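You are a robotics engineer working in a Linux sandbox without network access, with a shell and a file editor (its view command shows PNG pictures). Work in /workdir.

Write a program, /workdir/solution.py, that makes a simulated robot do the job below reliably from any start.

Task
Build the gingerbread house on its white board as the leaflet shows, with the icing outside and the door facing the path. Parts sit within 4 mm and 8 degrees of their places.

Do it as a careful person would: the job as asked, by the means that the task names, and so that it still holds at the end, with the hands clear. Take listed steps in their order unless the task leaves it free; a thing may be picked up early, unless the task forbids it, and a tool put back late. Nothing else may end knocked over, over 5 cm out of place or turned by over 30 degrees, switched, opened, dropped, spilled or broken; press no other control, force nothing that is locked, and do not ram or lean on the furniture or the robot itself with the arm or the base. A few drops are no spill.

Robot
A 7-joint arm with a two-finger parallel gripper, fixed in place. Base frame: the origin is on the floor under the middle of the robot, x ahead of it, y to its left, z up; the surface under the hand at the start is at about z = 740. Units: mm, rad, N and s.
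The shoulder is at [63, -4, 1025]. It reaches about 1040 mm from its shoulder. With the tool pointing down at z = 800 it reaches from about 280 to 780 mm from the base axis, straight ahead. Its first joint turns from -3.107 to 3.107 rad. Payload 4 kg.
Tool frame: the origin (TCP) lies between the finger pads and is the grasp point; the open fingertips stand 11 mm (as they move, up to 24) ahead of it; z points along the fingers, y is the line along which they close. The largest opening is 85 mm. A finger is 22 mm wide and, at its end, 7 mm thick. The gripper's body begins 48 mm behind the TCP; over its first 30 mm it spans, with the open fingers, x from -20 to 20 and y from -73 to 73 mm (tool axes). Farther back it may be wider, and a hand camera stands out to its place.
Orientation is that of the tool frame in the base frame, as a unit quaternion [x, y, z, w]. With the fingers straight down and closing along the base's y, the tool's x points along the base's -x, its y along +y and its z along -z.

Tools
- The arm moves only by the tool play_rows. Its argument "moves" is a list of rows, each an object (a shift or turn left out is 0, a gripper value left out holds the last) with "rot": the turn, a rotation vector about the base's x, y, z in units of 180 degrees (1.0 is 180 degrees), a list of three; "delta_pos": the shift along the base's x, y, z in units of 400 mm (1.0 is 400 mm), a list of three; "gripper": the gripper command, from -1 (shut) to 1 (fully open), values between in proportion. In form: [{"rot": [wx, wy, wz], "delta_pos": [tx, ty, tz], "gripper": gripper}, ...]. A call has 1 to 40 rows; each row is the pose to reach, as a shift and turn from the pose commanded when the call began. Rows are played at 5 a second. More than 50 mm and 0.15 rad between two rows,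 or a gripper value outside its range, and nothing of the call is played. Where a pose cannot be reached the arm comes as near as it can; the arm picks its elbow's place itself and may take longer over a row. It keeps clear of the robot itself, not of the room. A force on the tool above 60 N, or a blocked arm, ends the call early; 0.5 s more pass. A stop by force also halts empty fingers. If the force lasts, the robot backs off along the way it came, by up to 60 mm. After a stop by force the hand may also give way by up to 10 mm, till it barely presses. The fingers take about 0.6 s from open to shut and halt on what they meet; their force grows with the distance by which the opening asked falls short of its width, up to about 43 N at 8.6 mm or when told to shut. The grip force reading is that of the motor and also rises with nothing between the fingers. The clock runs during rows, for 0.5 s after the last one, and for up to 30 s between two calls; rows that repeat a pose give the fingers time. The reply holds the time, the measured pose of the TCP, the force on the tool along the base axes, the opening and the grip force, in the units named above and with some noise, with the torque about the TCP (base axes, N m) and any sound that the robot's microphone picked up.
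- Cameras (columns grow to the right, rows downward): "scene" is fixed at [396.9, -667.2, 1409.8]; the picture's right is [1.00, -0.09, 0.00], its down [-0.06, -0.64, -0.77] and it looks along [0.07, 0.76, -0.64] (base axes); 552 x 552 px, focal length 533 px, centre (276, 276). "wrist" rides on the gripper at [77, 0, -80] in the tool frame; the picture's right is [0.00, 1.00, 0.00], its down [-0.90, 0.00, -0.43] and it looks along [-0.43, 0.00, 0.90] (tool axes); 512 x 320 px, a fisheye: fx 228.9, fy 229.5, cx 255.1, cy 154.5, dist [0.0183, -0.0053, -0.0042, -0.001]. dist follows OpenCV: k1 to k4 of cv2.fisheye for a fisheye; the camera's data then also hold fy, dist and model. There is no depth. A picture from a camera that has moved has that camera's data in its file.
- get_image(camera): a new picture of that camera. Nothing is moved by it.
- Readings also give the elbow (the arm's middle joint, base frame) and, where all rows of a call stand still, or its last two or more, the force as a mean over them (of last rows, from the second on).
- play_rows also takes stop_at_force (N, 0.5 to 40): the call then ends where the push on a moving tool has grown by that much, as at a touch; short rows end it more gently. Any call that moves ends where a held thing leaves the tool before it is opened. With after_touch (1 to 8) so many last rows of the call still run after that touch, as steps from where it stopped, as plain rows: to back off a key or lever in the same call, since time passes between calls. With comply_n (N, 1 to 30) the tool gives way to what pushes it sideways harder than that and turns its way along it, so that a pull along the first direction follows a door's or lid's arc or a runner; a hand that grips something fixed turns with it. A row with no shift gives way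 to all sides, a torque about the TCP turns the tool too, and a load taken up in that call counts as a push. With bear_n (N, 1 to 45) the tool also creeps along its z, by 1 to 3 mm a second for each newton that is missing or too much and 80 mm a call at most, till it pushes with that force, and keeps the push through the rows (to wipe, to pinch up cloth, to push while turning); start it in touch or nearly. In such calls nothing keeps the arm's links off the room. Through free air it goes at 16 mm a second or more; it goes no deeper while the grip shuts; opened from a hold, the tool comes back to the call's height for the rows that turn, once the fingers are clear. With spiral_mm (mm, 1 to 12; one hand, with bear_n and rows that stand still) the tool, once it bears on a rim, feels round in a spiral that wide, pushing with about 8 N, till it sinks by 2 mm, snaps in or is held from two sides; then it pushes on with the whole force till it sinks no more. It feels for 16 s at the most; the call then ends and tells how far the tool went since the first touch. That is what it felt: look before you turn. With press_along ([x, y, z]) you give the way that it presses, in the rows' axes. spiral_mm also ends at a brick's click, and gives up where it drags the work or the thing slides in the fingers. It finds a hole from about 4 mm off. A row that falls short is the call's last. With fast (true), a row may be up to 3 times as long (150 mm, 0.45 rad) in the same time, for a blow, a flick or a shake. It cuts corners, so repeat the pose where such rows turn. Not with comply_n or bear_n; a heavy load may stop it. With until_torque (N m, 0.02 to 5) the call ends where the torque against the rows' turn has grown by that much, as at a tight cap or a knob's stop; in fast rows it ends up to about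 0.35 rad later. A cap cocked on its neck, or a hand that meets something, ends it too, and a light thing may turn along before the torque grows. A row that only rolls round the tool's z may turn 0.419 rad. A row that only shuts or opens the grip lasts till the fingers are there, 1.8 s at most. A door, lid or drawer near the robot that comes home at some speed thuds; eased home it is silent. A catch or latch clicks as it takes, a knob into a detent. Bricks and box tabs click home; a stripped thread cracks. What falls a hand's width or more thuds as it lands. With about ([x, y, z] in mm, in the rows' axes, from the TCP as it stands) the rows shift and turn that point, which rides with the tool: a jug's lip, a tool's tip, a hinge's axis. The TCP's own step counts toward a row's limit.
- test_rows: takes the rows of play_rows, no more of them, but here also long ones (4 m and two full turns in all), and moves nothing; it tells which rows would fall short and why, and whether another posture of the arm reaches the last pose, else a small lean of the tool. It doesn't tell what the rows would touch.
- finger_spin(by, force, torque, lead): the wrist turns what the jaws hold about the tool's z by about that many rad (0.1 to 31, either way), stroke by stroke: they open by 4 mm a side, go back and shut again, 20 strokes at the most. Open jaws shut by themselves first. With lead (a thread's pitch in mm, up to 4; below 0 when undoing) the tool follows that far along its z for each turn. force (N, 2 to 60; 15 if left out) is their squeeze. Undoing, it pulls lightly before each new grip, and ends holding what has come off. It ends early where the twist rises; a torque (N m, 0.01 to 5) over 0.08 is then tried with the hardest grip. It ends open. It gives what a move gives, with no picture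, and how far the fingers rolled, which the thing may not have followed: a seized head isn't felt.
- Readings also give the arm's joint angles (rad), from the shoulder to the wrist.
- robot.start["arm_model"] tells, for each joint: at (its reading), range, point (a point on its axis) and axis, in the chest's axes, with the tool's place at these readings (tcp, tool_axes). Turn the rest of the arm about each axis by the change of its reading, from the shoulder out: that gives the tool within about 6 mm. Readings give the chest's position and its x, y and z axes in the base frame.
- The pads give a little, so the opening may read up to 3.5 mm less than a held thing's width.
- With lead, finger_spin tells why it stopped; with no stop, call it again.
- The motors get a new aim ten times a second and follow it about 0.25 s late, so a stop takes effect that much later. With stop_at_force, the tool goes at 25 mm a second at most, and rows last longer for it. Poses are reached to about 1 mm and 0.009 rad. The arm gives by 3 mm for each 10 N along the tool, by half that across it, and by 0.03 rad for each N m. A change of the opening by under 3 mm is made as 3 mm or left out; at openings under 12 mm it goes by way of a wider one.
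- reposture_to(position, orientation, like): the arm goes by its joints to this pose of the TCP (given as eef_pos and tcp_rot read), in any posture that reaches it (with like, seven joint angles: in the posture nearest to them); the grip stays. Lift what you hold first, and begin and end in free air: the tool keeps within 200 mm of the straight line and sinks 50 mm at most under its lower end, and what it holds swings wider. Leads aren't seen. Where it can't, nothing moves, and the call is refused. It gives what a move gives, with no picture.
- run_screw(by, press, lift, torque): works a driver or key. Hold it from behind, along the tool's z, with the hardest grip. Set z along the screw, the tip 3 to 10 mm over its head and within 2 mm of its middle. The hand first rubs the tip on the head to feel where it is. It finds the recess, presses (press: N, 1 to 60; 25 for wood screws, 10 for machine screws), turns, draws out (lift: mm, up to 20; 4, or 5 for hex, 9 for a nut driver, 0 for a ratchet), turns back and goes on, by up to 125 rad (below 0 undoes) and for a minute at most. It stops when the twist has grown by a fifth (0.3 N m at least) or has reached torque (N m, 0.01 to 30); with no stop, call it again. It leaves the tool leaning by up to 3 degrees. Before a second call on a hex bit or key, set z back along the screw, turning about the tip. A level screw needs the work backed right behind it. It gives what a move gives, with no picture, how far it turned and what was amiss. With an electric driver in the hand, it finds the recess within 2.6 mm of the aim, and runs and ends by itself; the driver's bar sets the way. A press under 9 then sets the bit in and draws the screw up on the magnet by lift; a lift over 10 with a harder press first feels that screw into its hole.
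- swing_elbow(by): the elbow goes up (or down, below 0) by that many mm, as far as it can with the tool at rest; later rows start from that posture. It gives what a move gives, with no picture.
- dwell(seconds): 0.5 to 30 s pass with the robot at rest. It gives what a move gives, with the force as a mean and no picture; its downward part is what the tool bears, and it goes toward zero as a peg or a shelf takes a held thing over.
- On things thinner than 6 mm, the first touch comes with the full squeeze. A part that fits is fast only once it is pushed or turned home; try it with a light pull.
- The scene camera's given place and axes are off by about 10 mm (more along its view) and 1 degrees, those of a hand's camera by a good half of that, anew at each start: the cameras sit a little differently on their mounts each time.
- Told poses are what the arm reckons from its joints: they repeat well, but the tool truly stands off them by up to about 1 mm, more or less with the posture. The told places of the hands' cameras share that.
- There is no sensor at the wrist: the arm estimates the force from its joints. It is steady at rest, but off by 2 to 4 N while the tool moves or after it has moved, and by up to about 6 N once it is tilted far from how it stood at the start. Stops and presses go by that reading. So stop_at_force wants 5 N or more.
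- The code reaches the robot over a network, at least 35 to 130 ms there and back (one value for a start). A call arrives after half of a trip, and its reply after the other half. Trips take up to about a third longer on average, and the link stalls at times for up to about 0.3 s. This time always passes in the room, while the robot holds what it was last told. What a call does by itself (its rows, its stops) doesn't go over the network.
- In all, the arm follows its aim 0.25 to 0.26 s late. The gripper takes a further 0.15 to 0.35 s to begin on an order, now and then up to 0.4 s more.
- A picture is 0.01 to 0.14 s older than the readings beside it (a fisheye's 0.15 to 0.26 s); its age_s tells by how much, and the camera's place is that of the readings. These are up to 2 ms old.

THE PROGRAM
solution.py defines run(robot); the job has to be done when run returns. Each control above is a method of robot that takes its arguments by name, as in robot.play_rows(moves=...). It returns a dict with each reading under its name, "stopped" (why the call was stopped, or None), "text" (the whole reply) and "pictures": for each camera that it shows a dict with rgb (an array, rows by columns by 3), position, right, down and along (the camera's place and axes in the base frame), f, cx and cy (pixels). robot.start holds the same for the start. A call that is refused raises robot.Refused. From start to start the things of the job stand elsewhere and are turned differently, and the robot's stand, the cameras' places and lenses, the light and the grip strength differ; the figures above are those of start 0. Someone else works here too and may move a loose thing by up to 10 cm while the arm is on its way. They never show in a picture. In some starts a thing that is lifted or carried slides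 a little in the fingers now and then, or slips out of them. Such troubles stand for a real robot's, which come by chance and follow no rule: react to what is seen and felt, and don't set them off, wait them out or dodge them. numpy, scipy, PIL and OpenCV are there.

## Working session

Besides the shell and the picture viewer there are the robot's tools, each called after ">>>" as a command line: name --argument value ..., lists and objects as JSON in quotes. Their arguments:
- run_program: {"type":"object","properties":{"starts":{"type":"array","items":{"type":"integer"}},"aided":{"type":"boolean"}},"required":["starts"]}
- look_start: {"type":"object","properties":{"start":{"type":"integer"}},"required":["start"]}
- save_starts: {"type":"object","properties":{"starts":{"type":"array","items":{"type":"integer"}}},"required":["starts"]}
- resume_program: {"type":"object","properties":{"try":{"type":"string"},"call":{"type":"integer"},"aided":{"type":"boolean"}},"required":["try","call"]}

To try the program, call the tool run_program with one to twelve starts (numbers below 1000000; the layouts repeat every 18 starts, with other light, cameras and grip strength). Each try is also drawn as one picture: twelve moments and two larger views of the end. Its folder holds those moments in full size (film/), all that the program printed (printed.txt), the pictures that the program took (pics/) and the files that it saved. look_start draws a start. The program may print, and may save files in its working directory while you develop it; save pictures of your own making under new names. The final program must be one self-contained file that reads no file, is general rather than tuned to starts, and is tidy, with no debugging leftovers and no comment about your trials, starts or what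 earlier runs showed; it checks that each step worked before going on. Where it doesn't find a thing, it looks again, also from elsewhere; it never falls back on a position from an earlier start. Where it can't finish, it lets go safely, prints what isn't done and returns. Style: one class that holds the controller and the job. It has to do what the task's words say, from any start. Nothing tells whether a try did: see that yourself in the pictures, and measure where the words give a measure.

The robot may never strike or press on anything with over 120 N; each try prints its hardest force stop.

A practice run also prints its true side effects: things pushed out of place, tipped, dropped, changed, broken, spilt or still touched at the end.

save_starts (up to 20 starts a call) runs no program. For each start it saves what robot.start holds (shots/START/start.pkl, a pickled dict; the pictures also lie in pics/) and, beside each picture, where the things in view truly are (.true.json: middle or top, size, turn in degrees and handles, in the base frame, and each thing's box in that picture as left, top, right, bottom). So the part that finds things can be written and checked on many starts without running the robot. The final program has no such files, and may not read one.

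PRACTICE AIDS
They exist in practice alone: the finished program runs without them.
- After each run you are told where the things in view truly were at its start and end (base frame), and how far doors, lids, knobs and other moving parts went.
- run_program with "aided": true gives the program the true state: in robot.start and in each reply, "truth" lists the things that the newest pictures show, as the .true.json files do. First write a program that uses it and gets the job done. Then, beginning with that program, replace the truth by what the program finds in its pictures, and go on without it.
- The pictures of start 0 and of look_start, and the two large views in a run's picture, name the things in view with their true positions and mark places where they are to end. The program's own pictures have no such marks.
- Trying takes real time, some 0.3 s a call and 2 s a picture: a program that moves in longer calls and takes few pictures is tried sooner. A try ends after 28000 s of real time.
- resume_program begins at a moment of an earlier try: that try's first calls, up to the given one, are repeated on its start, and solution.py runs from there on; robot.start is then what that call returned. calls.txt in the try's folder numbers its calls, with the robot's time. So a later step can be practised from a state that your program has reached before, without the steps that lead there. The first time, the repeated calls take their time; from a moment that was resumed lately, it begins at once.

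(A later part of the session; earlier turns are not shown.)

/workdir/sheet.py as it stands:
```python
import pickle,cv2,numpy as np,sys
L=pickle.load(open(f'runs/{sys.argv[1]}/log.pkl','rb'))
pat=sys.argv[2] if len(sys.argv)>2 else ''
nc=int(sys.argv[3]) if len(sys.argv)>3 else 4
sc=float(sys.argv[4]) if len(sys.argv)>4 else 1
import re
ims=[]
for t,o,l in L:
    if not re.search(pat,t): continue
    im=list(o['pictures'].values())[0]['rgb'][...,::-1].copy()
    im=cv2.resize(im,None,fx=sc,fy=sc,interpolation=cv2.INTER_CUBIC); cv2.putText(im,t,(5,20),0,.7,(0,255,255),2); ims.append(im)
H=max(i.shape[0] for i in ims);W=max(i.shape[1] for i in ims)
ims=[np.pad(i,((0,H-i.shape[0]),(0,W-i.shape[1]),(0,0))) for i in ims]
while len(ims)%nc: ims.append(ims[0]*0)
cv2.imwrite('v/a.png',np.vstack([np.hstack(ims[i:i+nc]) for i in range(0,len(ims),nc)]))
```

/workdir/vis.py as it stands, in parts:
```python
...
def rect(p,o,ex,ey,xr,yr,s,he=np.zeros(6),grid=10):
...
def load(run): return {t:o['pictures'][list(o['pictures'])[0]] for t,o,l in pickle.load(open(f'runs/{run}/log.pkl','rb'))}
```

View /workdir/v/a.png

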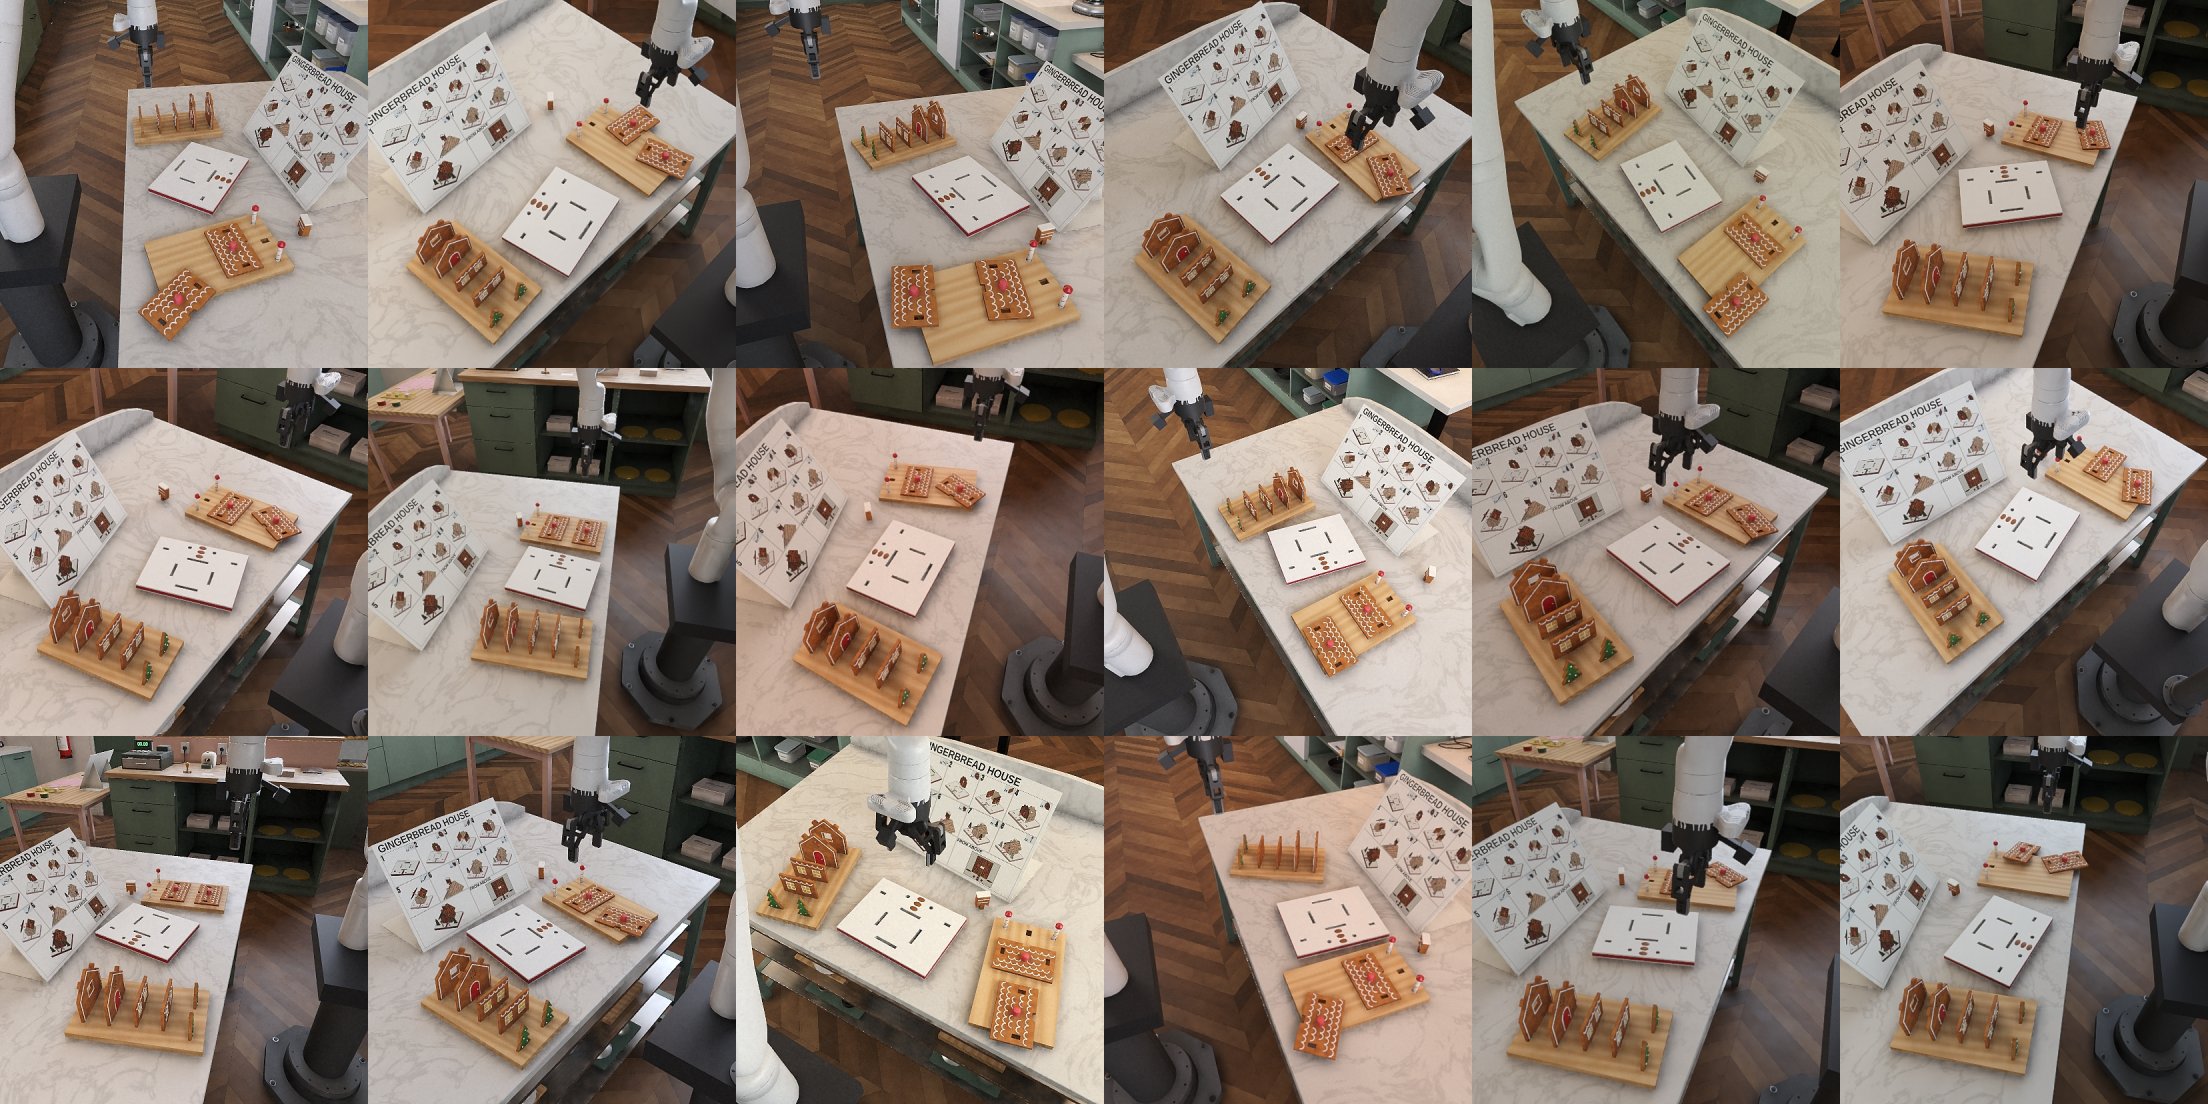

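```bash
cd /workdir; python - <<'E'
import pickle,numpy as np
L=pickle.load(open('runs/006_start0/log.pkl','rb'))
for t,o,l in L: print(t,l['eef_pos'],l['joint angles'],l['finger_gap'])
t,o,l=L[8]
p=o['pictures']['wrist']; print({k:v for k,v in p.items() if k!='rgb'}); print(o.keys()); print(o['truth'][:3])
import scipy,cv2,sys; print(scipy.__version__,cv2.__version__,np.__version__,sys.version)
E
ls runs runs/006_start0 v
```

```text
B0 [531.6, 162.9, 918.1] [0.497, 0.644, 0.035, 1.405, 0.232, 1.225, -2.129] 85.0
B1 [531.7, 189.8, 834.5] [0.656, 0.857, 0.106, 1.351, 0.311, 1.204, -2.3] 85.0
B2 [538.3, 154.6, 879.7] [0.01, 0.627, -0.501, 1.653, 0.429, 0.876, -0.684] 85.0
B3 [525.9, 137.6, 859.3] [-0.463, 0.792, -0.974, 1.787, 0.623, 0.754, 0.494] 85.0
wall hover [421.8, 434.1, 866.2] [0.881, 0.761, 0.017, 1.321, -0.014, 1.058, -2.367] 28.1
wall down [421.7, 433.7, 820.7] [0.885, 0.82, 0.021, 1.367, -0.019, 0.955, -2.361] 28.1
wall shut [421.8, 433.8, 821.0] [0.885, 0.82, 0.021, 1.367, -0.019, 0.955, -2.361] 6.6
wall up [421.8, 433.9, 866.5] [0.888, 0.761, 0.028, 1.321, -0.023, 1.059, -2.36] 6.6
wall board [531.9, 155.0, 889.9] [0.335, 0.592, 0.033, 1.569, -0.023, 0.981, -1.798] 6.6
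wall s1 [411.5, -508.4, 1334.8] [-0.688, 0.606, 0.075, 0.269, 0.504, 1.773, -2.262] 6.6
wall s2 [414.2, -478.7, 1309.2] [-0.7, 0.466, -0.129, 0.627, 0.653, 1.641, -0.88] 6.6
wall s3 [415.5, -463.2, 1296.1] [-0.738, 0.428, -0.257, 0.745, 0.73, 1.614, -0.183] 6.6
wall back [422.1, 433.8, 834.7] [0.878, 0.803, 0.009, 1.347, -0.009, 0.993, -2.365] 6.6
wall done [421.6, 433.7, 859.2] [0.881, 0.77, 0.016, 1.326, -0.016, 1.045, -2.361] 28.1
door gable hover [541.9, 441.8, 896.9] [0.75, 0.962, 0.033, 0.798, -0.03, 1.384, -2.225] 28.5
door gable down [542.0, 442.0, 852.1] [0.752, 0.997, 0.035, 0.867, -0.033, 1.278, -2.224] 28.5
door gable shut [542.1, 442.0, 852.2] [0.752, 0.997, 0.035, 0.869, -0.033, 1.278, -2.224] 6.6
door gable up [542.2, 441.8, 897.5] [0.752, 0.962, 0.04, 0.794, -0.037, 1.386, -2.222] 6.6
door gable board [532.1, 154.7, 890.1] [0.326, 0.593, 0.021, 1.564, -0.016, 0.988, -1.799] 6.6
door gable s1 [414.0, -485.9, 1315.6] [-0.628, 0.485, 0.093, 0.567, 0.511, 1.637, -2.375] 6.6
door gable s2 [416.6, -455.0, 1289.7] [-0.674, 0.401, -0.14, 0.799, 0.667, 1.578, -0.983] 6.6
door gable s3 [418.0, -440.4, 1276.8] [-0.723, 0.377, -0.276, 0.89, 0.737, 1.569, -0.274] 6.6
door gable back [541.7, 441.8, 865.6] [0.744, 0.984, 0.012, 0.853, -0.012, 1.306, -2.236] 6.6
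door gable done [542.1, 441.3, 890.4] [0.745, 0.965, 0.019, 0.813, -0.017, 1.363, -2.234] 28.1
window gable hover [602.4, 444.9, 897.3] [0.693, 1.168, 0.051, 0.347, -0.047, 1.627, -2.178] 27.7
window gable down [601.3, 444.8, 852.1] [0.696, 1.169, 0.051, 0.489, -0.047, 1.485, -2.175] 27.7
window gable shut [601.4, 444.8, 852.1] [0.696, 1.169, 0.051, 0.489, -0.047, 1.484, -2.175] 6.6
window gable up [601.9, 444.7, 896.9] [0.693, 1.166, 0.054, 0.351, -0.052, 1.623, -2.178] 6.6
window gable board [532.0, 154.5, 889.9] [0.326, 0.592, 0.023, 1.567, -0.016, 0.983, -1.803] 6.6
window gable s1 [413.1, -486.0, 1315.7] [-0.632, 0.482, 0.089, 0.571, 0.513, 1.635, -2.377] 6.6
window gable s2 [416.1, -455.0, 1289.5] [-0.679, 0.398, -0.147, 0.808, 0.668, 1.573, -0.983] 6.6
window gable s3 [418.1, -440.0, 1276.8] [-0.723, 0.37, -0.274, 0.904, 0.738, 1.557, -0.284] 6.6
window gable back [600.8, 444.9, 865.4] [0.691, 1.175, 0.033, 0.436, -0.035, 1.539, -2.176] 6.6
window gable done [601.3, 445.1, 901.9] [0.691, 1.171, 0.038, 0.326, -0.038, 1.646, -2.178] 28.1
peppermint stick hover [634.0, -62.3, 866.7] [-0.103, 0.787, 0.017, 1.264, -0.014, 1.089, -1.222] 40.6
peppermint stick down [634.1, -61.9, 822.1] [-0.113, 0.845, -0.003, 1.309, 0.003, 0.988, -1.234] 40.6
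peppermint stick shut [634.0, -61.9, 822.0] [-0.113, 0.845, -0.003, 1.309, 0.003, 0.988, -1.234] 9.8
peppermint stick up [633.9, -62.1, 867.4] [-0.11, 0.787, 0.0, 1.262, -0.002, 1.091, -1.232] 9.4
peppermint stick board [531.8, 154.8, 889.9] [0.326, 0.592, 0.019, 1.567, -0.012, 0.983, -1.646] 9.4
peppermint stick s1 [410.3, -516.1, 1340.3] [-0.71, 0.702, 0.117, 0.044, 0.468, 1.88, -2.19] 9.4
peppermint stick s2 [414.0, -485.9, 1315.9] [-0.668, 0.494, -0.03, 0.552, 0.599, 1.663, -0.827] 9.4
peppermint stick s3 [415.0, -470.5, 1302.3] [-0.702, 0.44, -0.162, 0.7, 0.681, 1.616, -0.136] 9.4
peppermint stick back [633.6, -62.4, 835.7] [-0.11, 0.826, 0.003, 1.299, -0.003, 1.018, -1.232] 9.4
peppermint stick done [634.2, -62.2, 860.4] [-0.106, 0.796, 0.009, 1.271, -0.009, 1.075, -1.23] 41.0
chimney hover [749.2, -99.2, 845.3] [-0.129, 1.148, 0.066, 0.555, -0.063, 1.436, -1.405] 45.2
chimney down [748.8, -98.7, 799.6] [-0.127, 1.183, 0.068, 0.627, -0.066, 1.332, -1.403] 45.2
chimney shut [748.8, -98.7, 799.9] [-0.127, 1.183, 0.068, 0.627, -0.066, 1.332, -1.403] 17.9
chimney up [749.1, -98.8, 845.3] [-0.127, 1.148, 0.072, 0.557, -0.068, 1.435, -1.405] 17.9
chimney board [531.8, 154.9, 890.1] [0.335, 0.59, 0.033, 1.569, -0.023, 0.981, -1.868] 17.9
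chimney s1 [409.8, -516.2, 1340.1] [-0.71, 0.693, 0.089, 0.061, 0.494, 1.871, -2.194] 17.9
chimney s2 [413.7, -485.5, 1315.5] [-0.688, 0.492, -0.072, 0.553, 0.62, 1.665, -0.841] 17.9
chimney s3 [415.2, -471.0, 1303.1] [-0.698, 0.445, -0.152, 0.686, 0.674, 1.623, -0.133] 17.9
chimney back [748.7, -99.0, 813.9] [-0.131, 1.175, 0.045, 0.6, -0.04, 1.368, -1.41] 17.9
chimney done [749.0, -99.0, 837.9] [-0.131, 1.157, 0.051, 0.562, -0.044, 1.424, -1.41] 45.6
roof hover [563.6, -138.7, 832.6] [-0.26, 0.723, 0.019, 1.529, -0.016, 0.89, -1.058] 40.2
roof down [563.8, -138.6, 787.7] [-0.271, 0.796, 0.0, 1.56, 0.0, 0.789, -1.073] 39.8
roof shut [563.8, -138.7, 787.9] [-0.271, 0.794, 0.0, 1.56, 0.0, 0.787, -1.072] 17.9
roof up [563.8, -138.5, 833.2] [-0.267, 0.723, 0.005, 1.527, -0.003, 0.892, -1.07] 17.9
roof board [531.6, 154.8, 889.5] [0.326, 0.593, 0.017, 1.566, -0.012, 0.984, -1.648] 17.9
roof s1 [413.8, -485.6, 1315.3] [-0.628, 0.483, 0.089, 0.569, 0.515, 1.637, -2.379] 17.9
roof s2 [415.9, -455.8, 1289.6] [-0.677, 0.403, -0.143, 0.798, 0.667, 1.581, -0.979] 17.9
roof s3 [417.7, -439.9, 1276.7] [-0.726, 0.37, -0.278, 0.902, 0.735, 1.559, -0.281] 17.9
roof back [563.6, -138.8, 802.1] [-0.267, 0.771, 0.007, 1.552, -0.007, 0.82, -1.065] 17.9
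roof done [564.0, -138.9, 825.9] [-0.264, 0.735, 0.014, 1.532, -0.012, 0.878, -1.061] 40.6
{'position': array([536.9,  78.6, 969.7]), 'right': array([-9.977e-01, -6.720e-02, -9.000e-04]), 'down': array([-0.0609,  0.8998,  0.4321]), 'along': array([-0.0282,  0.4311, -0.9019]), 'f': 228.9, 'cx': 255.1, 'cy': 154.5, 'fy': 229.5, 'dist': array([ 0.0183, -0.0053, -0.0042, -0.001 ]), 'model': 'fisheye', 'age_s': 0.181}
dict_keys(['stopped', 'text', 'taken', 'truth', 'pictures'])
[{'name': 'slotted house board', 'centre': [532.0, 155.0, 750.0], 'size': [260.0, 200.0, 20.0], 'yaw': 55.0, 'tilt': 0, 'foot_top_z': [740.0, 760.0]}, {'name': 'gingerbread window gable', 'centre': [602.0, 445.0, 807.0], 'size': [110.0, 7.0, 121.0], 'yaw': -86.0, 'tilt': 0, 'foot_top_z': [746.0, 867.0]}, {'name': 'gingerbread door gable', 'centre': [542.0, 442.0, 807.0], 'size': [110.0, 7.0, 121.0], 'yaw': -86.0, 'tilt': 0, 'foot_top_z': [746.0, 867.0]}]
1.16.1 4.12.0 2.3.5 3.13.15 (main, Aug  5 2026, 12:25:43) [GCC 15.3.0]
runs:
002_start14
003_start14
004_start14
005_start0
006_start0
007_start0
008_start0

runs/006_start0:
calls.txt
film
film.png
log.pkl
pics
printed.txt
solution.py

v:
a.png
b.png
s0big.png
sc0.png
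sc1.png
sc2.png
```

```bash
cd /workdir; cat > shapes.py <<'E'
"""Builds the gingerbread house of the leaflet on its slotted board."""
import itertools
from types import SimpleNamespace

import cv2
import numpy as np
from scipy.ndimage import gaussian_filter1d, map_coordinates
from scipy.spatial import ConvexHull
from scipy.spatial.transform import Rotation

TABLE = 740.0
SHOULDER = np.array([60.0, 0.0, 1025.0])
UPPER_ARM, FOREARM, HAND = 420.7, 314.5, 309.5
FINGERTIP = 24.0
PLAIN, WHITE, GINGER, WOOD, RED, GREEN, DARK, HIDDEN = range(8)


def pose(x=0.0, y=0.0, z=0.0, roll=0.0, pitch=0.0, yaw=0.0):
    """A 4x4 pose from millimetres and degrees about the fixed x, y and z axes."""
    result = np.eye(4)
    result[:3, :3] = Rotation.from_euler("xyz", [roll, pitch, yaw], degrees=True).as_matrix()
    result[:3, 3] = x, y, z
    return result


def nudge(step):
    """A 4x4 pose from a shift and a rotation vector."""
    result = pose(*step[:3])
    result[:3, :3] = Rotation.from_rotvec(step[3:]).as_matrix()
    return result


def offset(start, end):
    """The shift and rotation vector from one pose to another, in the first one's axes."""
    change = np.linalg.inv(start) @ end
    return np.r_[change[:3, 3], Rotation.from_matrix(change[:3, :3]).as_rotvec()]


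def placed(frame, points):
    return points @ frame[:3, :3].T + frame[:3, 3]


def unit(vectors):
    return vectors / (np.linalg.norm(vectors, axis=-1, keepdims=True) + 1e-12)


def box(xs, ys, zs):
    return list(itertools.product(xs, ys, zs))


def upright(outline, ys=(-3.5, 3.5)):
    return [(x, y, z) for x, z in outline for y in ys]


def level(outline, zs):
    return [(x, y, z) for x, y in outline for z in zs]


def arc(x, y, radius, start=0, end=360, count=13, squash=1.0):
    angles = np.radians(np.linspace(start, end, count))
    return list(zip(x + radius * np.cos(angles), y + squash * radius * np.sin(angles)))


def turned(profile, count=17):
    return [point for radius, z in profile for point in level(arc(0, 0, radius, count=count), [z])]


def mirrored(outline):
    return outline + [(-x, z) for x, z in reversed(outline)]


def dots_along(corners, spacing):
    """Evenly spread points on a polyline, with their tangents."""
    rows = []
    for start, end in zip(np.array(corners[:-1], float), np.array(corners[1:], float)):
        count = max(1, round(np.linalg.norm(end - start) / spacing))
        rows += [np.r_[start + (end - start) * (k + 0.5) / count, unit(end - start)] for k in range(count)]
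    return rows


def shape(pieces, icing=(), spacing=4.0):
    """A body of convex coloured pieces: its planes, surface points, edges and icing lines."""
    planes, cloud, edges = [], [], []
    for _, corners in pieces:
        hull = ConvexHull(np.array(corners, float))
        planes.append(np.unique(hull.equations.round(5) + 0.0, axis=0))
        for face, (triangle, others) in enumerate(zip(hull.simplices, hull.neighbors)):
            points = hull.points[triangle]
            count = int(np.linalg.norm(points - np.roll(points, 1, 0), axis=1).max() / spacing) + 1
            cloud += [np.array([i, j, count - i - j]) @ points / count
                      for i in range(count + 1) for j in range(count + 1 - i)]
            for k, other in enumerate(others):
                if other > face and hull.equations[face, :3] @ hull.equations[other, :3] < 0.999:
                    edges += dots_along(np.delete(points, k, 0), spacing)
    cloud, edges = np.array(cloud), np.array(edges)
    cloud = cloud[np.unique((cloud / [spacing, spacing, spacing]).round(), axis=0, return_index=True)[1]]
    edges = edges[np.unique(edges[:, :3].round(), axis=0, return_index=True)[1]]
    corners = np.vstack([corners for _, corners in pieces])
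    centre = (corners.min(0) + corners.max(0)) / 2
    counts = [len(group) for group in planes]
    return SimpleNamespace(
        planes=np.vstack(planes), owner=np.repeat(np.arange(len(counts)), counts),
        starts=np.cumsum([0] + counts[:-1]), colours=np.array([colour for colour, _ in pieces]),
        corners=corners, cloud=np.vstack([cloud, corners]), edges=edges,
        icing=np.array([dot for line in icing for dot in dots_along(line, spacing)]).reshape(-1, 6),
        centre=centre, radius=np.linalg.norm(corners - centre, axis=1).max())


def tab(half):
    return GINGER, box((-half, half), (-3.5, 3.5), (0, -8)) + box((2 - half, half - 2), (-1.5, 1.5), [-10])


def piped(outline):
    return upright(outline, [-3.9])


def gable_shape(door):
    pieces = [(GINGER, upright(mirrored([(55, 0), (55, 65), (0, 111.15)]))), tab(30)]
    peg = upright([(28.3, 0), (28.3, 9), (30.7, 12), (41.9, 12), (44.3, 9), (44.3, 0)])
    pieces += [(GINGER, placed(pose(z=111.15, pitch=40, yaw=yaw), np.array(peg))) for yaw in (0, 180)]
    icing = [piped(mirrored([(51, 3), (51, 62.5), (0.01, 105.5)]))]
    if door:
        doorway = [(15.5, 2)] + arc(0, 35.2, 15.5, 0, 180, 9) + [(-15.5, 2)]
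        return shape(pieces + [(RED, upright(doorway, (-3.7, -3)))], icing + [piped(doorway)])
    frame = mirrored([(0.01, 37.5), (14, 37.5), (14, 65.5), (0.01, 65.5)])
    return shape(pieces + [(HIDDEN, box((-12, 12), (-3.6, 3.6), (40, 64)))], icing + [piped(frame)])


def wall_shape():
    windows = [(WHITE, box((x - 12.5, x + 12.5), (-4, -3), (16.5, 41.5))) for x in (-22.5, 22.5)]
    scallops = [piped(arc(x, 58, 7.5, 200, 340, 5)) for x in np.arange(-37.5, 38, 15)]
    return shape([(GINGER, box((-49, 49), (-3.5, 3.5), (0, 63))), tab(24)] + windows, scallops)


def tree_shape():
    tiers = [mirrored(side) for side in ([(22, 0), (9.4, 23)], [(18, 23), (7, 44)], [(13, 44), (0, 66)])]
    return shape([(GINGER, upright(tier)) for tier in tiers] + [tab(8)]
                 + [(GREEN, upright(tier, (-3.8, -3))) for tier in tiers], spacing=3)


def roof_shape():
    pieces = [(GINGER, box(xs, (-44, top), (0, 7)))
              for xs, top in (((-70, -9.8), 43.6), ((-9.8, 9.8), 35.5), ((9.8, 70), 43.6))]
    pieces += [(DARK, box((x - 4.6, x + 4.6), (-1.15, 16.65), (6, 7.1))) for x in (-53.5, 53.5)]
    pieces.append((RED, turned([(9.2, 7), (9.2, 15), (8, 19.5), (4.6, 23), (0.5, 24)])))
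    rows = {31: np.arange(-60, 61, 15), 13.6: (-37.5, -22.5, 22.5, 37.5), -3.4: (-30, -15, 15, 30),
            -16.6: np.arange(-52.5, 53, 15), -30.6: np.arange(-60, 61, 15)}
    return shape(pieces, [level(arc(x, y, 7.5, 205, 335, 4), [7.4]) for y, xs in rows.items() for x in xs])


def chimney_shape():
    pieces = [(WHITE, box((-18, 18), (-9.5, 9.5), (50.5, 55))),
              (GINGER, box((-17, 17), (-8, 8), (20.5, 50.5))),
              (GINGER, upright(mirrored([(4, 0), (6, 2), (6, 20.5)]), (-8, 8)))]
    pieces += [(GINGER, upright([(6 * s, 20.5), (17 * s, 11.5), (17 * s, 20.5)], (-8, 8))) for s in (-1, 1)]
    return shape(pieces, [upright([(-15, z), (15, z)], [y]) for z in (30, 40) for y in (-8.4, 8.4)], spacing=3)


def stick_shape():
    ball = turned(arc(0, 61.5, 8.5, -80, 80, 7))
    return shape([(RED, ball), (WHITE, turned([(3.5, 0), (5, 1.5), (5, 55)]))], spacing=3)


def board_shape():
    slots = [(0, 71.3, 30.5, 3.9), (0, -35.3, 30.5, 3.9), (51.4, 18, 3.9, 24.6), (-51.4, 18, 3.9, 24.6),
             (98.6, -54.7, 8.5, 3.9), (-98.6, -54.7, 8.5, 3.9)]
    pieces = [(WHITE, box((-130, 130), (-100, 100), (-20, 0))),
              (RED, box((-130.3, 130.3), (-100.3, 100.3), (-16, -4)))]
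    pieces += [(DARK, box((x - a, x + a), (y - b, y + b), (-1, 0.05))) for x, y, a, b in slots]
    pieces += [(DARK, level(arc(x, -79.7, 5.35), (-1, 0.05))) for x in (-35.9, 35.9)]
    pieces += [(GINGER, level(arc(0, y, 11, count=17, squash=0.67), (-0.2, 0.3))) for y in (-53, -71, -89)]
    return shape(pieces, spacing=6)


def hand_shape(gap):
    """The gripper at an opening, with its camera and the wrist, in tool axes."""
    half = gap / 2
    tip = FINGERTIP - 57 * (1 - np.sqrt(1 - ((half - 5) / 57) ** 2))
    pieces = [box((-20, 20), (-75, 75), (-78, -48)),
              box((-38, 38), (-45, 45), [-100]) + box((-22, 22), (-70, 70), [-78]),
              turned([(47, -100), (47, -HAND - 46)], 9),
              box((66, 102), (-14, 14), (-120, -80)) + box([38], (-14, 14), (-132, -103)),
              box((-57, -30), (-20, 20), (-128, -84)), box((0, 83), (-47, 47), (-166, -138))]
    for s in (-1, 1):
        pieces.append(box((-11, 11), (s * half, s * (half + 7)), (tip, tip - 37.5))
                      + box((-11, 11), [s * (half + 14)], (tip - 6.5, tip - 37.5)))
        pieces.append(box((-14, 14), (s * (half + 2), s * (half + 15)), [tip - 28])
                      + box((-20, 20), (s * (half + 4), s * (half + 37 - 0.13 * gap)), [tip - 44])
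                      + box((-20, 20), (s * 8, s * (64 + 0.13 * gap)), [-65]))
    return shape([(HIDDEN, piece) for piece in pieces], spacing=40)


def cast(body, origin, rays):
    """Where rays first meet a shape: distance, colour and surface normal, all in the shape's axes."""
    distance, colour, normal = np.full(len(rays), np.inf), np.zeros(len(rays), int), np.zeros((len(rays), 3))
    middle = body.centre - origin
    near = np.flatnonzero(middle @ middle - (rays @ middle) ** 2 < body.radius ** 2 + 1)
    slope = rays[near] @ body.planes[:, :3].T + 1e-12
    reach = -(body.planes[:, :3] @ origin + body.planes[:, 3]) / slope
    inward = np.where(slope < 0, reach, -np.inf)
    enter = np.maximum.reduceat(inward, body.starts, axis=1)
    leave = np.minimum.reduceat(np.where(slope > 0, reach, np.inf), body.starts, axis=1)
    enter[(enter > leave) | (enter < 0)] = np.inf
    piece = enter.argmin(1)
    distance[near], colour[near] = enter.min(1), body.colours[piece]
    normal[near] = body.planes[np.where(body.owner == piece[:, None], inward, -np.inf).argmax(1), :3]
    return distance, colour, normal
E
cat > t1.py <<'E'
from shapes import *
import time,vis,json,pickle
t=time.time()
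S=dict(dg=gable_shape(1),wg=gable_shape(0),w=wall_shape(),t=tree_shape(),r=roof_shape(),c=chimney_shape(),s=stick_shape(),b=board_shape(),h=hand_shape(28))
print(time.time()-t)
for k,s in S.items(): print(k,len(s.planes),len(s.cloud),len(s.edges),len(s.icing))
# leaflet rectified
ims=[]
for s,(x,y,yaw) in {10:(885,202,-94),11:(829,201,-95),14:(867,-15,-98)}.items():
    p=pickle.load(open(f'shots/{s}/start.pkl','rb'))['pictures']['scene']
    T=pose(x,y,740,yaw=yaw)@pose(y=-96.5,roll=-27)
    ims.append(vis.rect(p,T[:3,3],T[:3,0],T[:3,2],(-240,240),(-30,330),1.3,grid=30))
cv2.imwrite('v/a.png',np.hstack(ims))
E
python t1.py
```

```text
0.3067185878753662
dg 46 1649 467 97
wg 39 1659 432 92
w 28 1033 340 24
t 44 594 347 0
r 96 2034 537 102
c 30 898 310 40
s 132 598 528 0
b 130 5099 1012 0
h 77 204 235 0
```

View /workdir/v/a.png

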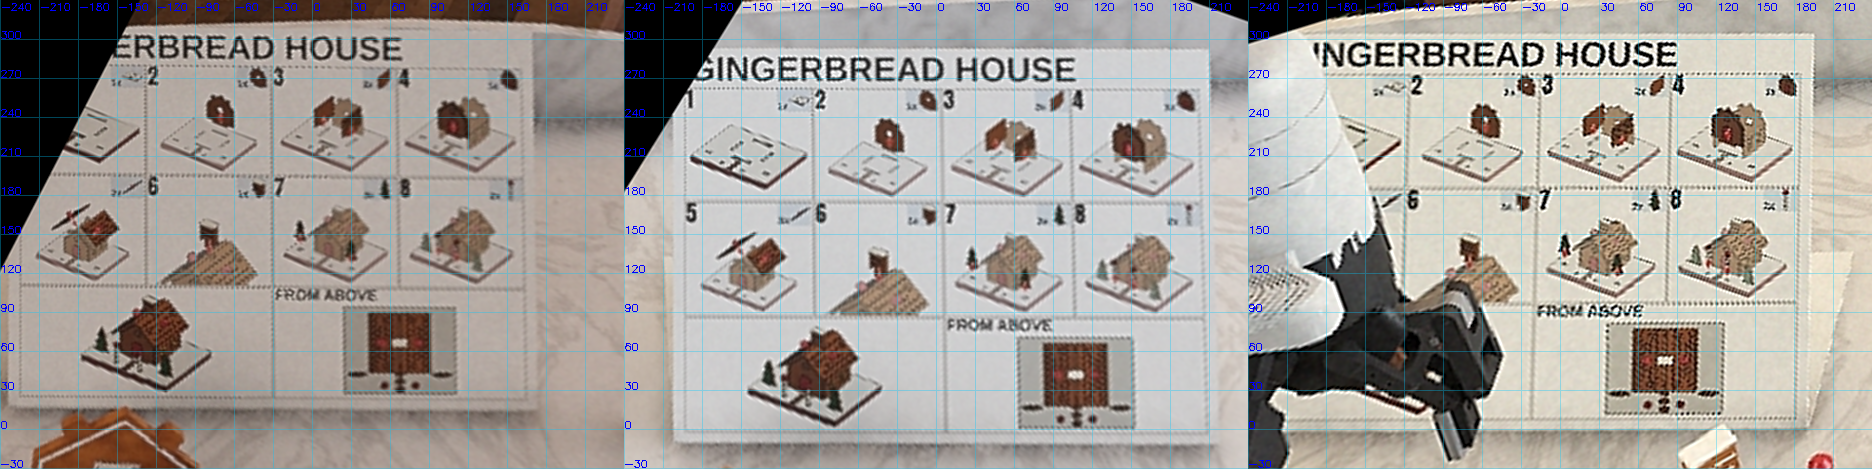

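```bash
cd /workdir; cat >> shapes.py <<'E'


def leaflet_shape():
    """The leaflet leans back from its lower edge; its brown pictures tell where it stands."""
    pictures = [(96, 52, 25, 24), (-95, 58, 24, 22), (-40, 235, 10, 11), (55, 232, 17, 12), (147, 232, 19, 14),
                (-147, 138, 17, 16), (-50, 112, 25, 10), (50, 137, 19, 16), (150, 137, 19, 16)]
    pieces = [(WHITE, box((-210, 210), (0, 3), (0, 297)))]
    pieces += [(INK, box((x - a, x + a), (-0.3, 1), (z - b, z + b))) for x, z, a, b in pictures]
    return shape([(colour, placed(pose(roll=-27), np.array(corners))) for colour, corners in pieces], spacing=12)


def rack_shape(half_width):
    return shape([(WOOD, box((-half_width, half_width), (-150, 150), (-16, 0)))], spacing=8)


def gap_to(body, points):
    """How near the points come to a shape, negative if one is inside."""
    low, high = body.corners.min(0) - 40, body.corners.max(0) + 40
    points = points[((points > low) & (points < high)).all(1)]
    sides = points @ body.planes[:, :3].T + body.planes[:, 3]
    return np.maximum.reduceat(sides, body.starts, axis=1).min(initial=40.0)


def arm_joints(tool):
    """Joint angles for a tool pose with the elbow up, or None where the arm can't get there."""
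    wrist = tool[:3, 3] - HAND * tool[:3, 2] - SHOULDER
    span = np.linalg.norm(wrist)
    if not SHORTEST_SPAN < span < LONGEST_SPAN:
        return None
    elbow = np.arccos((span ** 2 - UPPER_ARM ** 2 - FOREARM ** 2) / (2 * UPPER_ARM * FOREARM))
    turn = np.arctan2(wrist[1], wrist[0])
    lean = np.arccos(wrist[2] / span) - np.arcsin(FOREARM * np.sin(elbow) / span)
    rest = Rotation.from_euler("ZY", [turn, lean + elbow]).as_matrix().T @ tool[:3, :3] * [-1, -1, 1]
    joints = np.array([turn, lean, 0, elbow, -np.arctan2(rest[1, 2], rest[0, 2]), np.arccos(rest[2, 2]),
                       -np.arctan2(rest[2, 1], -rest[2, 0])])
    return joints if abs(turn) < 1.6 and abs(joints[4]) < 2.3 and 0.15 < joints[5] < 1.98 else None


def tool_poses(joints):
    """The tool's poses for rows of joint angles with the elbow up."""
    upper = Rotation.from_euler("ZY", joints[:, :2])
    lower = Rotation.from_euler("ZY", np.c_[joints[:, 0], joints[:, 1] + joints[:, 3]])
    axes = (lower * Rotation.from_euler("ZYZ", joints[:, 4:] * [-1, 1, -1])).as_matrix() * [-1, -1, 1]
    poses = np.tile(np.eye(4), (len(joints), 1, 1))
    poses[:, :3, :3] = axes
    poses[:, :3, 3] = (SHOULDER + upper.apply([0, 0, UPPER_ARM]) + lower.apply([0, 0, FOREARM])
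                       + HAND * axes[:, :, 2])
    return poses


def strain(tool):
    """How awkward a tool pose is for the arm: 0 is easy, infinite is out of reach."""
    joints = arm_joints(tool)
    if joints is None or abs(joints[6]) > 2.85:
        return np.inf
    excess = [0.75 - joints[3], joints[3] - 2.2, joints[5] - 1.75, 0.5 - joints[5], abs(joints[6]) - 2.5]
    return 60 * np.maximum(excess, 0).sum()


def straight(start, end, step):
    """Poses on the straight way from one pose to another, the first one left out."""
    change = offset(start, end)
    count = int(max(np.linalg.norm(change[:3]) / step, np.linalg.norm(change[3:]) / 0.11)) + 1
    return [start @ nudge(change * k / count) for k in range(1, count + 1)]


def swing(stations, fineness=1):
    """Poses on the way through these joint angles, a row apart or some times finer."""
    poses = []
    for start, end in zip(stations[:-1], stations[1:]):
        rough = tool_poses(np.linspace(start, end, 9))
        steps = np.array([offset(a, b) for a, b in zip(rough[:-1], rough[1:])])
        count = int(8 * max(np.linalg.norm(steps[:, :3], axis=1).max() / 32,
                            np.linalg.norm(steps[:, 3:], axis=1).max() / 0.12)) + 1
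        poses += list(tool_poses(np.linspace(start, end, count * fineness + 1)[1:]))
        poses.append(poses[-1])
    return poses


def raised(tool, height):
    """A tool pose lifted by some height, and drawn in where the arm would be too short for that."""
    lifted = pose(z=height) @ tool
    wrist = lifted[:3, 3] - HAND * lifted[:3, 2] - SHOULDER
    spare = np.sqrt(max((LONGEST_SPAN - 1) ** 2 - wrist[2] ** 2, 0)) - np.linalg.norm(wrist[:2])
    lifted[:2, 3] += unit(wrist[:2]) * min(spare, 0)
    return lifted
E
sed -i 's/^PLAIN, WHITE, GINGER, WOOD, RED, GREEN, DARK, HIDDEN = range(8)/SHORTEST_SPAN, LONGEST_SPAN = 265.0, 727.0\nPLAIN, WHITE, GINGER, WOOD, RED, GREEN, DARK, INK, HIDDEN = range(9)/' shapes.py
cat > mech.py <<'E'
from shapes import *

DOWN = pose(pitch=180)


class Mech:
    def __init__(self, robot):
        self.robot = robot
        self.hand = SimpleNamespace(name="hand", parent=None, local=None, shape=None)
        self.hand_shapes = {}
        self.opening = 85.0
        self.things = []
        self.note(robot.start)
        plate = dict(yaws=(0, 180), depth=12, gap=28, grip=0, width=7, foot=10, turns=(0,), hover=45)
        self.kinds = {
            "window gable": dict(plate, shape=gable_shape(False), pivot=90),
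            "door gable": dict(plate, shape=gable_shape(True), pivot=90),
            "wall": dict(plate, shape=wall_shape(), pivot=48, hover=42),
            "tree": dict(plate, shape=tree_shape(), pivot=46, hover=45),
            "roof": dict(shape=roof_shape(), yaws=range(0, 360, 30), depth=10, gap=44, grip=0, width=18.4,
                         foot=12, turns=(0,), pivot=19.5, hover=35),
            "chimney": dict(shape=chimney_shape(), yaws=(0, 90, 180, 270), depth=10, gap=44, grip=0, width=19,
                            foot=24, turns=(0, 180), pivot=48, hover=35),
            "stick": dict(shape=stick_shape(), yaws=range(0, 360, 30), depth=9, gap=40, grip=13, width=17,
                          foot=10, turns=range(0, 360, 30), pivot=61.5, hover=35)}
        self.board = self.add("board", board_shape())
        self.rack = self.add("rack", rack_shape(85))
        self.tray = self.add("tray", rack_shape(90))
        self.leaflet = self.add("leaflet", leaflet_shape())
        self.parts = [self.add(name, parent=self.rack, local=pose(x, y), **self.kinds[name])
                      for name, x, y in (("window gable", 0, 120), ("door gable", 0, 60), ("wall", 0, 0),
                                         ("wall", 0, -60), ("tree", -42, -120), ("tree", 42, -120))]
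        self.parts += [self.add(name, **self.kinds[name]) for name in ("roof", "roof", "chimney", "stick", "stick")]
        for part in self.parts:
            part.done = False

    def add(self, name, shape, parent=None, local=None, **traits):
        thing = SimpleNamespace(name=name, shape=shape, parent=parent, local=local, **traits)
        self.things.append(thing)
        return thing

    def where(self, thing):
        if thing.parent is None or thing.local is None:
            return thing.local
        frame = self.where(thing.parent)
        return None if frame is None else frame @ thing.local

    def attach(self, thing, parent):
        frame = self.where(thing)
        thing.parent, thing.local = parent, frame if parent is None else np.linalg.inv(self.where(parent)) @ frame

    def held(self):
        return next((part for part in self.parts if part.parent is self.hand), None)

    def note(self, reply):
        self.reply = reply
        self.hand.local = pose(*reply["eef_pos"])
        self.hand.local[:3, :3] = Rotation.from_quat(reply["tcp_rot"]).as_matrix()

    def hand_at(self, gap):
        gap = int(round(gap))
        if gap not in self.hand_shapes:
            self.hand_shapes[gap] = hand_shape(gap)
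        return self.hand_shapes[gap]

    def obstacles(self, *left_out):
        return np.vstack([placed(self.where(thing), thing.shape.cloud) for thing in self.things
                          if self.where(thing) is not None and thing.parent is not self.hand
                          and not any(thing is other for other in left_out)])

    def room(self, tool, points, gap, load=None):
        """The least distance of the hand, and of a part that it holds, from the table and the points."""
        bodies = [(self.hand_at(gap), tool)] + ([(load.shape, tool @ load.local)] if load else [])
        return min(min(gap_to(body, placed(np.linalg.inv(frame), points)),
                       placed(frame, body.corners)[:, 2].min() - TABLE) for body, frame in bodies)

    def play(self, poses, **guard):
        for first in range(0, len(poses), 40):
            here = self.hand.local
            rows = [{"delta_pos": ((goal[:3, 3] - here[:3, 3]) / 400).tolist(),
                     "rot": (Rotation.from_matrix(goal[:3, :3] @ here[:3, :3].T).as_rotvec() / np.pi).tolist(),
                     "gripper": 2 * self.opening / 85 - 1} for goal in poses[first:first + 40]]
            self.note(self.robot.play_rows(moves=rows, **guard))
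            if self.reply["stopped"]:
                return False
            if not self.near(poses[first:first + 40][-1], 8, 0.05):
                return False
        return True

    def near(self, goal, distance, angle):
        error = offset(self.hand.local, goal)
        return np.linalg.norm(error[:3]) < distance and np.linalg.norm(error[3:]) < angle

    def move(self, goal, step=20, **guard):
        return self.play(straight(self.hand.local, goal, step) + [goal], **guard)

    def set_opening(self, opening):
        if opening != self.opening:
            self.opening = opening
            self.play([self.hand.local] * 7)

    def route(self, start, goal, gap, load):
        """The lowest way between two tool poses that keeps clear of everything, or None."""
        points = self.obstacles()

        def clear(stations, margin):
            poses = swing(stations, 2)
            return all(self.room(tool, points, gap, load) > margin for tool in poses[::4] + poses)

        def lifts(tool):
            margin, found = min(self.room(tool, points, gap, load), 15) - 2, []
            for height in range(0, 241, 30):
                joints = arm_joints(raised(tool, height) if height else tool)
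                if joints is None or (found and not clear([found[-1], joints], margin)):
                    break
                found.append(joints)
            return found, margin

        (ups, start_margin), (downs, goal_margin) = lifts(start), lifts(goal)
        if not ups or not downs:
            return None
        if np.abs(ups[0] - downs[0]).max() < 0.15 and clear([ups[0], downs[0]], min(start_margin, goal_margin)):
            return swing([ups[0], downs[0]])
        pairs = sorted(itertools.product(range(len(ups)), range(len(downs))), key=sum)
        for margin, drawn_in in itertools.product((22, 10), (0, 0.4, 0.8)):
            for up, down in pairs:
                middle = (ups[up] + downs[down]) / 2 + drawn_in * np.array([0, -0.8, 0, 0.8, 0, 0, 0])
                crossing = [ups[up], middle, downs[down]] if drawn_in else [ups[up], downs[down]]
                if middle[3] < 2.35 and clear(crossing, margin):
                    rise = [tool_poses(joints[None])[0] for joints in ups[1:up + 1]]
                    fall = [tool_poses(joints[None])[0] for joints in downs[:down]][::-1]
                    way = [start] + rise + rise[-1:] + swing(crossing) + fall + [goal]
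                    return [tool for a, b in zip(way[:-1], way[1:]) for tool in straight(a, b, 36)]
        return None

    def travel(self, goal):
        for _ in range(3):
            way = self.route(self.hand.local, goal, self.reply["finger_gap"], self.held())
            if way is None:
                return False
            if self.play(way):
                return True
            print("travel short", self.reply["text"])
            if self.reply["stopped"]:
                return False
        return False

    def grasps(self, part):
        """Tool poses in the part's axes, each with its opening and a price for leaning."""
        for yaw, tilt in itertools.product(part.yaws, range(-60, 61, 10)):
            pivot, gap, price = part.pivot, part.gap, abs(tilt) * 0.5 + tilt ** 2 / 100
            if part.name == "roof":
                pivot = 9.5 + 11 * abs(np.sin(np.radians(tilt))) + part.depth * np.cos(np.radians(tilt))
                price += 12 * abs(np.cos(np.radians(yaw))) + 15 * (abs(tilt) > 40)
            if part.name == "chimney" and yaw % 180:
                gap, price = gap + 17, price + 15
            tool = pose(z=pivot, yaw=yaw) @ pose(pitch=tilt) @ DOWN @ pose(z=part.depth - FINGERTIP)
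            yield SimpleNamespace(tool=tool, gap=gap, price=price)

    def plan(self, part, source, targets, points):
        """The best grasp that serves both for taking a part and for setting it at one of the targets."""
        options = []
        for grasp in self.grasps(part):
            price = grasp.price + max(strain(source @ pose(z=z) @ grasp.tool) for z in (0, part.hover)) / 2
            if np.isfinite(price):
                roll = arm_joints(source @ grasp.tool)[6]
                for target in targets:
                    total = price + max(strain(target @ pose(z=z) @ grasp.tool) for z in (0, part.foot + 25))
                    if np.isfinite(total):
                        options.append((total + 1.5 * abs(arm_joints(target @ grasp.tool)[6] - roll), grasp, target))
        for price, grasp, target in sorted(options, key=lambda option: option[0]):
            if all(self.room(frame @ pose(z=z) @ grasp.tool, points, grasp.gap) > 2 + z / 10
                   for frame in (source, target) for z in (0, 20, 40)):
                return SimpleNamespace(part=part, grasp=grasp, target=target, price=price)
        return None


ROOF = pose(z=111.15, roll=40) @ pose(y=-44.05)
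STEPS = [("window gable", [pose(0, 71.3, yaw=180)]),
         ("wall", [pose(51.4, 18, yaw=90), pose(-51.4, 18, yaw=-90)]),
         ("door gable", [pose(0, -35.3)]),
         ("roof", [pose(0, 18, yaw=90) @ ROOF, pose(0, 18, yaw=-90) @ ROOF]),
         ("chimney", [pose(0, 18, 94.7)]),
         ("tree", [pose(98.6, -54.7), pose(-98.6, -54.7)]),
         ("stick", [pose(35.9, -79.7, -10), pose(-35.9, -79.7, -10)])]
E
cat > truth.py <<'E'
import json,glob,pickle,numpy as np
from shapes import *
NAMES={'slotted house board':'board','wall rack':'rack','roof rack':'tray','leaflet':'leaflet','gingerbread window gable':'window gable','gingerbread door gable':'door gable','gingerbread wall':'wall','gingerbread fir tree':'tree','gingerbread roof':'roof','gingerbread chimney':'chimney','peppermint stick':'stick'}
CZ={'board':-10,'rack':-8,'tray':-8,'window gable':50.6,'door gable':50.6,'wall':26.5,'tree':28,'roof':12,'chimney':27.5,'stick':35}
def tpose(t):
    n=NAMES[t['name']]; c=t['centre']
    if n=='leaflet': return pose(c[0],c[1],740,yaw=t['yaw'])@pose(y=-96.5)
    return pose(*c,yaw=t['yaw'])@pose(z=-CZ[n])
def layout(s):
    T={};seen=[]
    for f in sorted(glob.glob(f'/workdir/shots/{s}/pics/*.true.json')):
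        d=json.load(open(f)); d=d if isinstance(d,list) else d.get('things',d)
        for t in d:
            k=(t['name'],tuple(t['centre']))
            if k not in seen: seen.append(k); T.setdefault(NAMES[t['name']],[]).append(tpose(t))
    if 'rack' not in T: T['rack']=[T['door gable'][0]@pose(y=-60)]
    if 'tray' not in T:
        a,b=T['stick']; m=a.copy(); m[:3,3]=(a[:3,3]+b[:3,3])/2; m[2,3]=756; T['tray']=[m@pose(y=-125)]
    return T
E
cat > t2.py <<'E'
from mech import *
from truth import *
import time,sys
class R: pass
LEAF={0:(843,197,-80),10:(885,202,-94),11:(829,201,-95),14:(867,-15,-98)}
for s in map(int,sys.argv[1:]) if len(sys.argv)>1 else range(18):
    r=R(); r.start=pickle.load(open(f'shots/{s}/start.pkl','rb')); m=Mech(r); T=layout(s)
    b=T['board'][0]
    x,y,yaw=LEAF.get(s,(b[0,3]+315,b[1,3]+40,-90)); T['leaflet']=[pose(x,y,740,yaw=yaw)@pose(y=-96.5)]
    for t in m.things:
        if t.parent is None: t.local=T[t.name].pop(0)
    out=[];t0=time.time()
    for name,places in STEPS:
        parts=[p for p in m.parts if p.name==name]
        best=None
        for order in itertools.permutations(places):
            pl=[m.plan(p,m.where(p),[b@q@pose(yaw=a) for a in p.turns],m.obstacles(p)) for p,q in zip(parts,order)]
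            c=sum(x.price if x else 1000 for x in pl)
            if best is None or c<best[0]: best=(c,pl,order)
        for p,pl,q in zip(parts,best[1],best[2]):
            if pl is None: out.append(f'{name}:NONE')
            else:
                g=pl.grasp.tool; tilt=np.degrees(np.arccos(-g[2,2]))
                a=m.where(p)@pose(z=p.hover)@g
                w1=m.route(m.hand.local,a,pl.grasp.gap,None)
                m.hand.local=m.where(p)@g; m.attach(p,m.hand); 
                w2=m.route(a,pl.target@pose(z=p.foot+25)@g,p.width,p)
                m.hand.local=pl.target@pose(z=p.foot+25)@g
                out.append(f"{name[:4]}:{tilt:.0f}/{pl.price:.0f}"+('' if w1 else ' NOWAY1')+(f"/{max(w[2,3] for w in w2):.0f}" if w2 else ' NOWAY2'))
            p.parent=m.board;p.local=q
    print(s,' '.join(out),round(time.time()-t0,1))
E
python t2.py
```

```text
0 wind:10/9/908 wall:NONE wall:0/2/1035 door:0/4/1017 roof:20/27/962 roof:0/9/927 chim:0/7/996 tree:0/4 NOWAY2 tree:0/5 NOWAY2 stic:0/0/922 stic:0/0/922 5.6
1 wind:20/27/1023 wall:NONE wall:0/2/945 door:10/14/987 roof:0/2/927 roof:0/2/1047 chim:10/20/989 tree:0/4 NOWAY2 tree:0/4 NOWAY2 stic:0/0/922 stic:0/0/952 5.5
2 wind:10/17/927 wall:NONE wall:0/2/975 door:0/1/987 roof:0/1/1047 roof:0/5/927 chim:0/2/1026 tree:0/1 NOWAY2 tree:0/1 NOWAY2 stic:0/0/952 stic:0/0/1012 6.2
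3 wind:40/49/900 wall:NONE wall:0/2/945 door:20/23/1046 roof:0/3/914 roof:0/1/1017 chim:10/20/1025 tree:0/4 NOWAY2 tree:0/4 NOWAY2 stic:0/2/952 stic:0/9/952 6.4
4 wind:20/28/1052 wall:NONE wall:0/2/945 door:0/6/987 roof:0/4/1047 roof:0/0/897 chim:10/22/1025 tree:0/1 NOWAY2 tree:0/0 NOWAY2 stic:0/0/982 stic:nan/5/1042 5.8
5 window gable:NONE wall:NONE wall:0/1/1035 door gable:NONE roof:0/12/1017 roof:40/48/1054 chim:10/12/1055 tree:10/10 NOWAY2 tree:0/4 NOWAY2 stic:nan/1/922 stic:0/8/922 4.9
6 wind:0/9/909 wall:NONE wall:0/1/1035 door:0/3/1017 roof:20/28/963 roof:20/17/1022 chimney:NONE tree:0/4 NOWAY2 tree:0/4 NOWAY2 stic:0/0/922 stic:0/2/922 4.7
7 wind:10/12/903 wall:NONE wall:0/0/1035 door:0/3/1077 roof:20/29/917 roof:10/18/1019 chim:0/1/996 tree:0/3 NOWAY2 tree:0/3 NOWAY2 stic:0/0/922 stic:0/0/922 5.4
8 wind:20/18/905 wall:NONE wall:0/2/945 door:10/10/987 roof:0/4/987 roof:0/1/897 chim:10/11/1085 tree:0/4 NOWAY2 tree:0/4 NOWAY2 stic:10/19/921 stick:NONE 9.1
9 wind:20/24/926 wall:NONE wall:0/0/975 door:0/6/1047 roof:0/12/1047 roof:40/51/933 chim:40/57/1112 tree:0/9 NOWAY2 tree:0/3 NOWAY2 stic:10/7/921 stic:10/9/921 6.0
10 wind:10/15/906 wall:NONE wall:0/1/1005 door:0/9/1047 roof:20/22/1051 roof:20/17/962 chim:0/7/996 tree:0/8 NOWAY2 tree:0/6 NOWAY2 stic:0/0/922 stic:0/0/922 5.2
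11 wind:10/9/908 wall:NONE wall:0/1/945 door:0/4/987 roof:0/5/1077 roof:0/2/927 chim:0/2/996 tree:0/3 NOWAY2 tree:0/3 NOWAY2 stic:0/0/982 stic:0/0/922 5.5
12 window gable:NONE wall:NONE wall:0/0/975 door:20/21/956 roof:0/9/1017 roof:40/61/1083 chim:20/16/1025 tree:20/17 NOWAY2 tree:0/2 NOWAY2 stic:0/23/982 stic:10/10/1041 9.1
13 wind:0/2/903 wall:NONE wall:0/0/975 door:0/3/1047 roof:0/8/1047 roof:30/33/993 chim:10/9/995 tree:0/3 NOWAY2 tree:0/3 NOWAY2 stic:0/0/922 stic:0/0/922 5.6
14 wind:0/5/965 wall:NONE wall:0/2/975 door:0/4/987 roof:0/3/927 roof:0/3/1077 chim:0/1/1056 tree:0/4 NOWAY2 tree:0/4 NOWAY2 stic:0/0/922 stic:10/9/921 7.3
15 wind:10/8/902 wall:NONE wall:0/1/1005 door:0/4/1107 roof:20/27/990 roof:40/68/942 chim:20/34/1055 tree:10/19 NOWAY2 tree:0/9 NOWAY2 stic:10/8/951 stic:10/12/921 5.9
16 window gable:NONE wall:NONE wall:0/1/975 door:0/13/957 roof:0/12/970 roof:40/40/1054 chim:30/36/1024 tree:0/1 NOWAY2 tree:0/2 NOWAY2 stic:0/4/1101 stic:10/14/1011 6.7
17 window gable:NONE wall:NONE wall:0/2/945 door:10/17/987 roof:0/2/927 roof:20/21/992 chim:10/9/1025 tree:0/0 NOWAY2 tree:0/0 NOWAY2 stic:0/0/1012 stic:nan/4/1072 6.5/workdir/t2.py:23: RuntimeWarning: invalid value encountered in arccos
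  g=pl.grasp.tool; tilt=np.degrees(np.arccos(-g[2,2]))
```

```bash
cd /workdir; python sheet.py 006_start0 'board' 3 1.3
```

```text
(no output)
```

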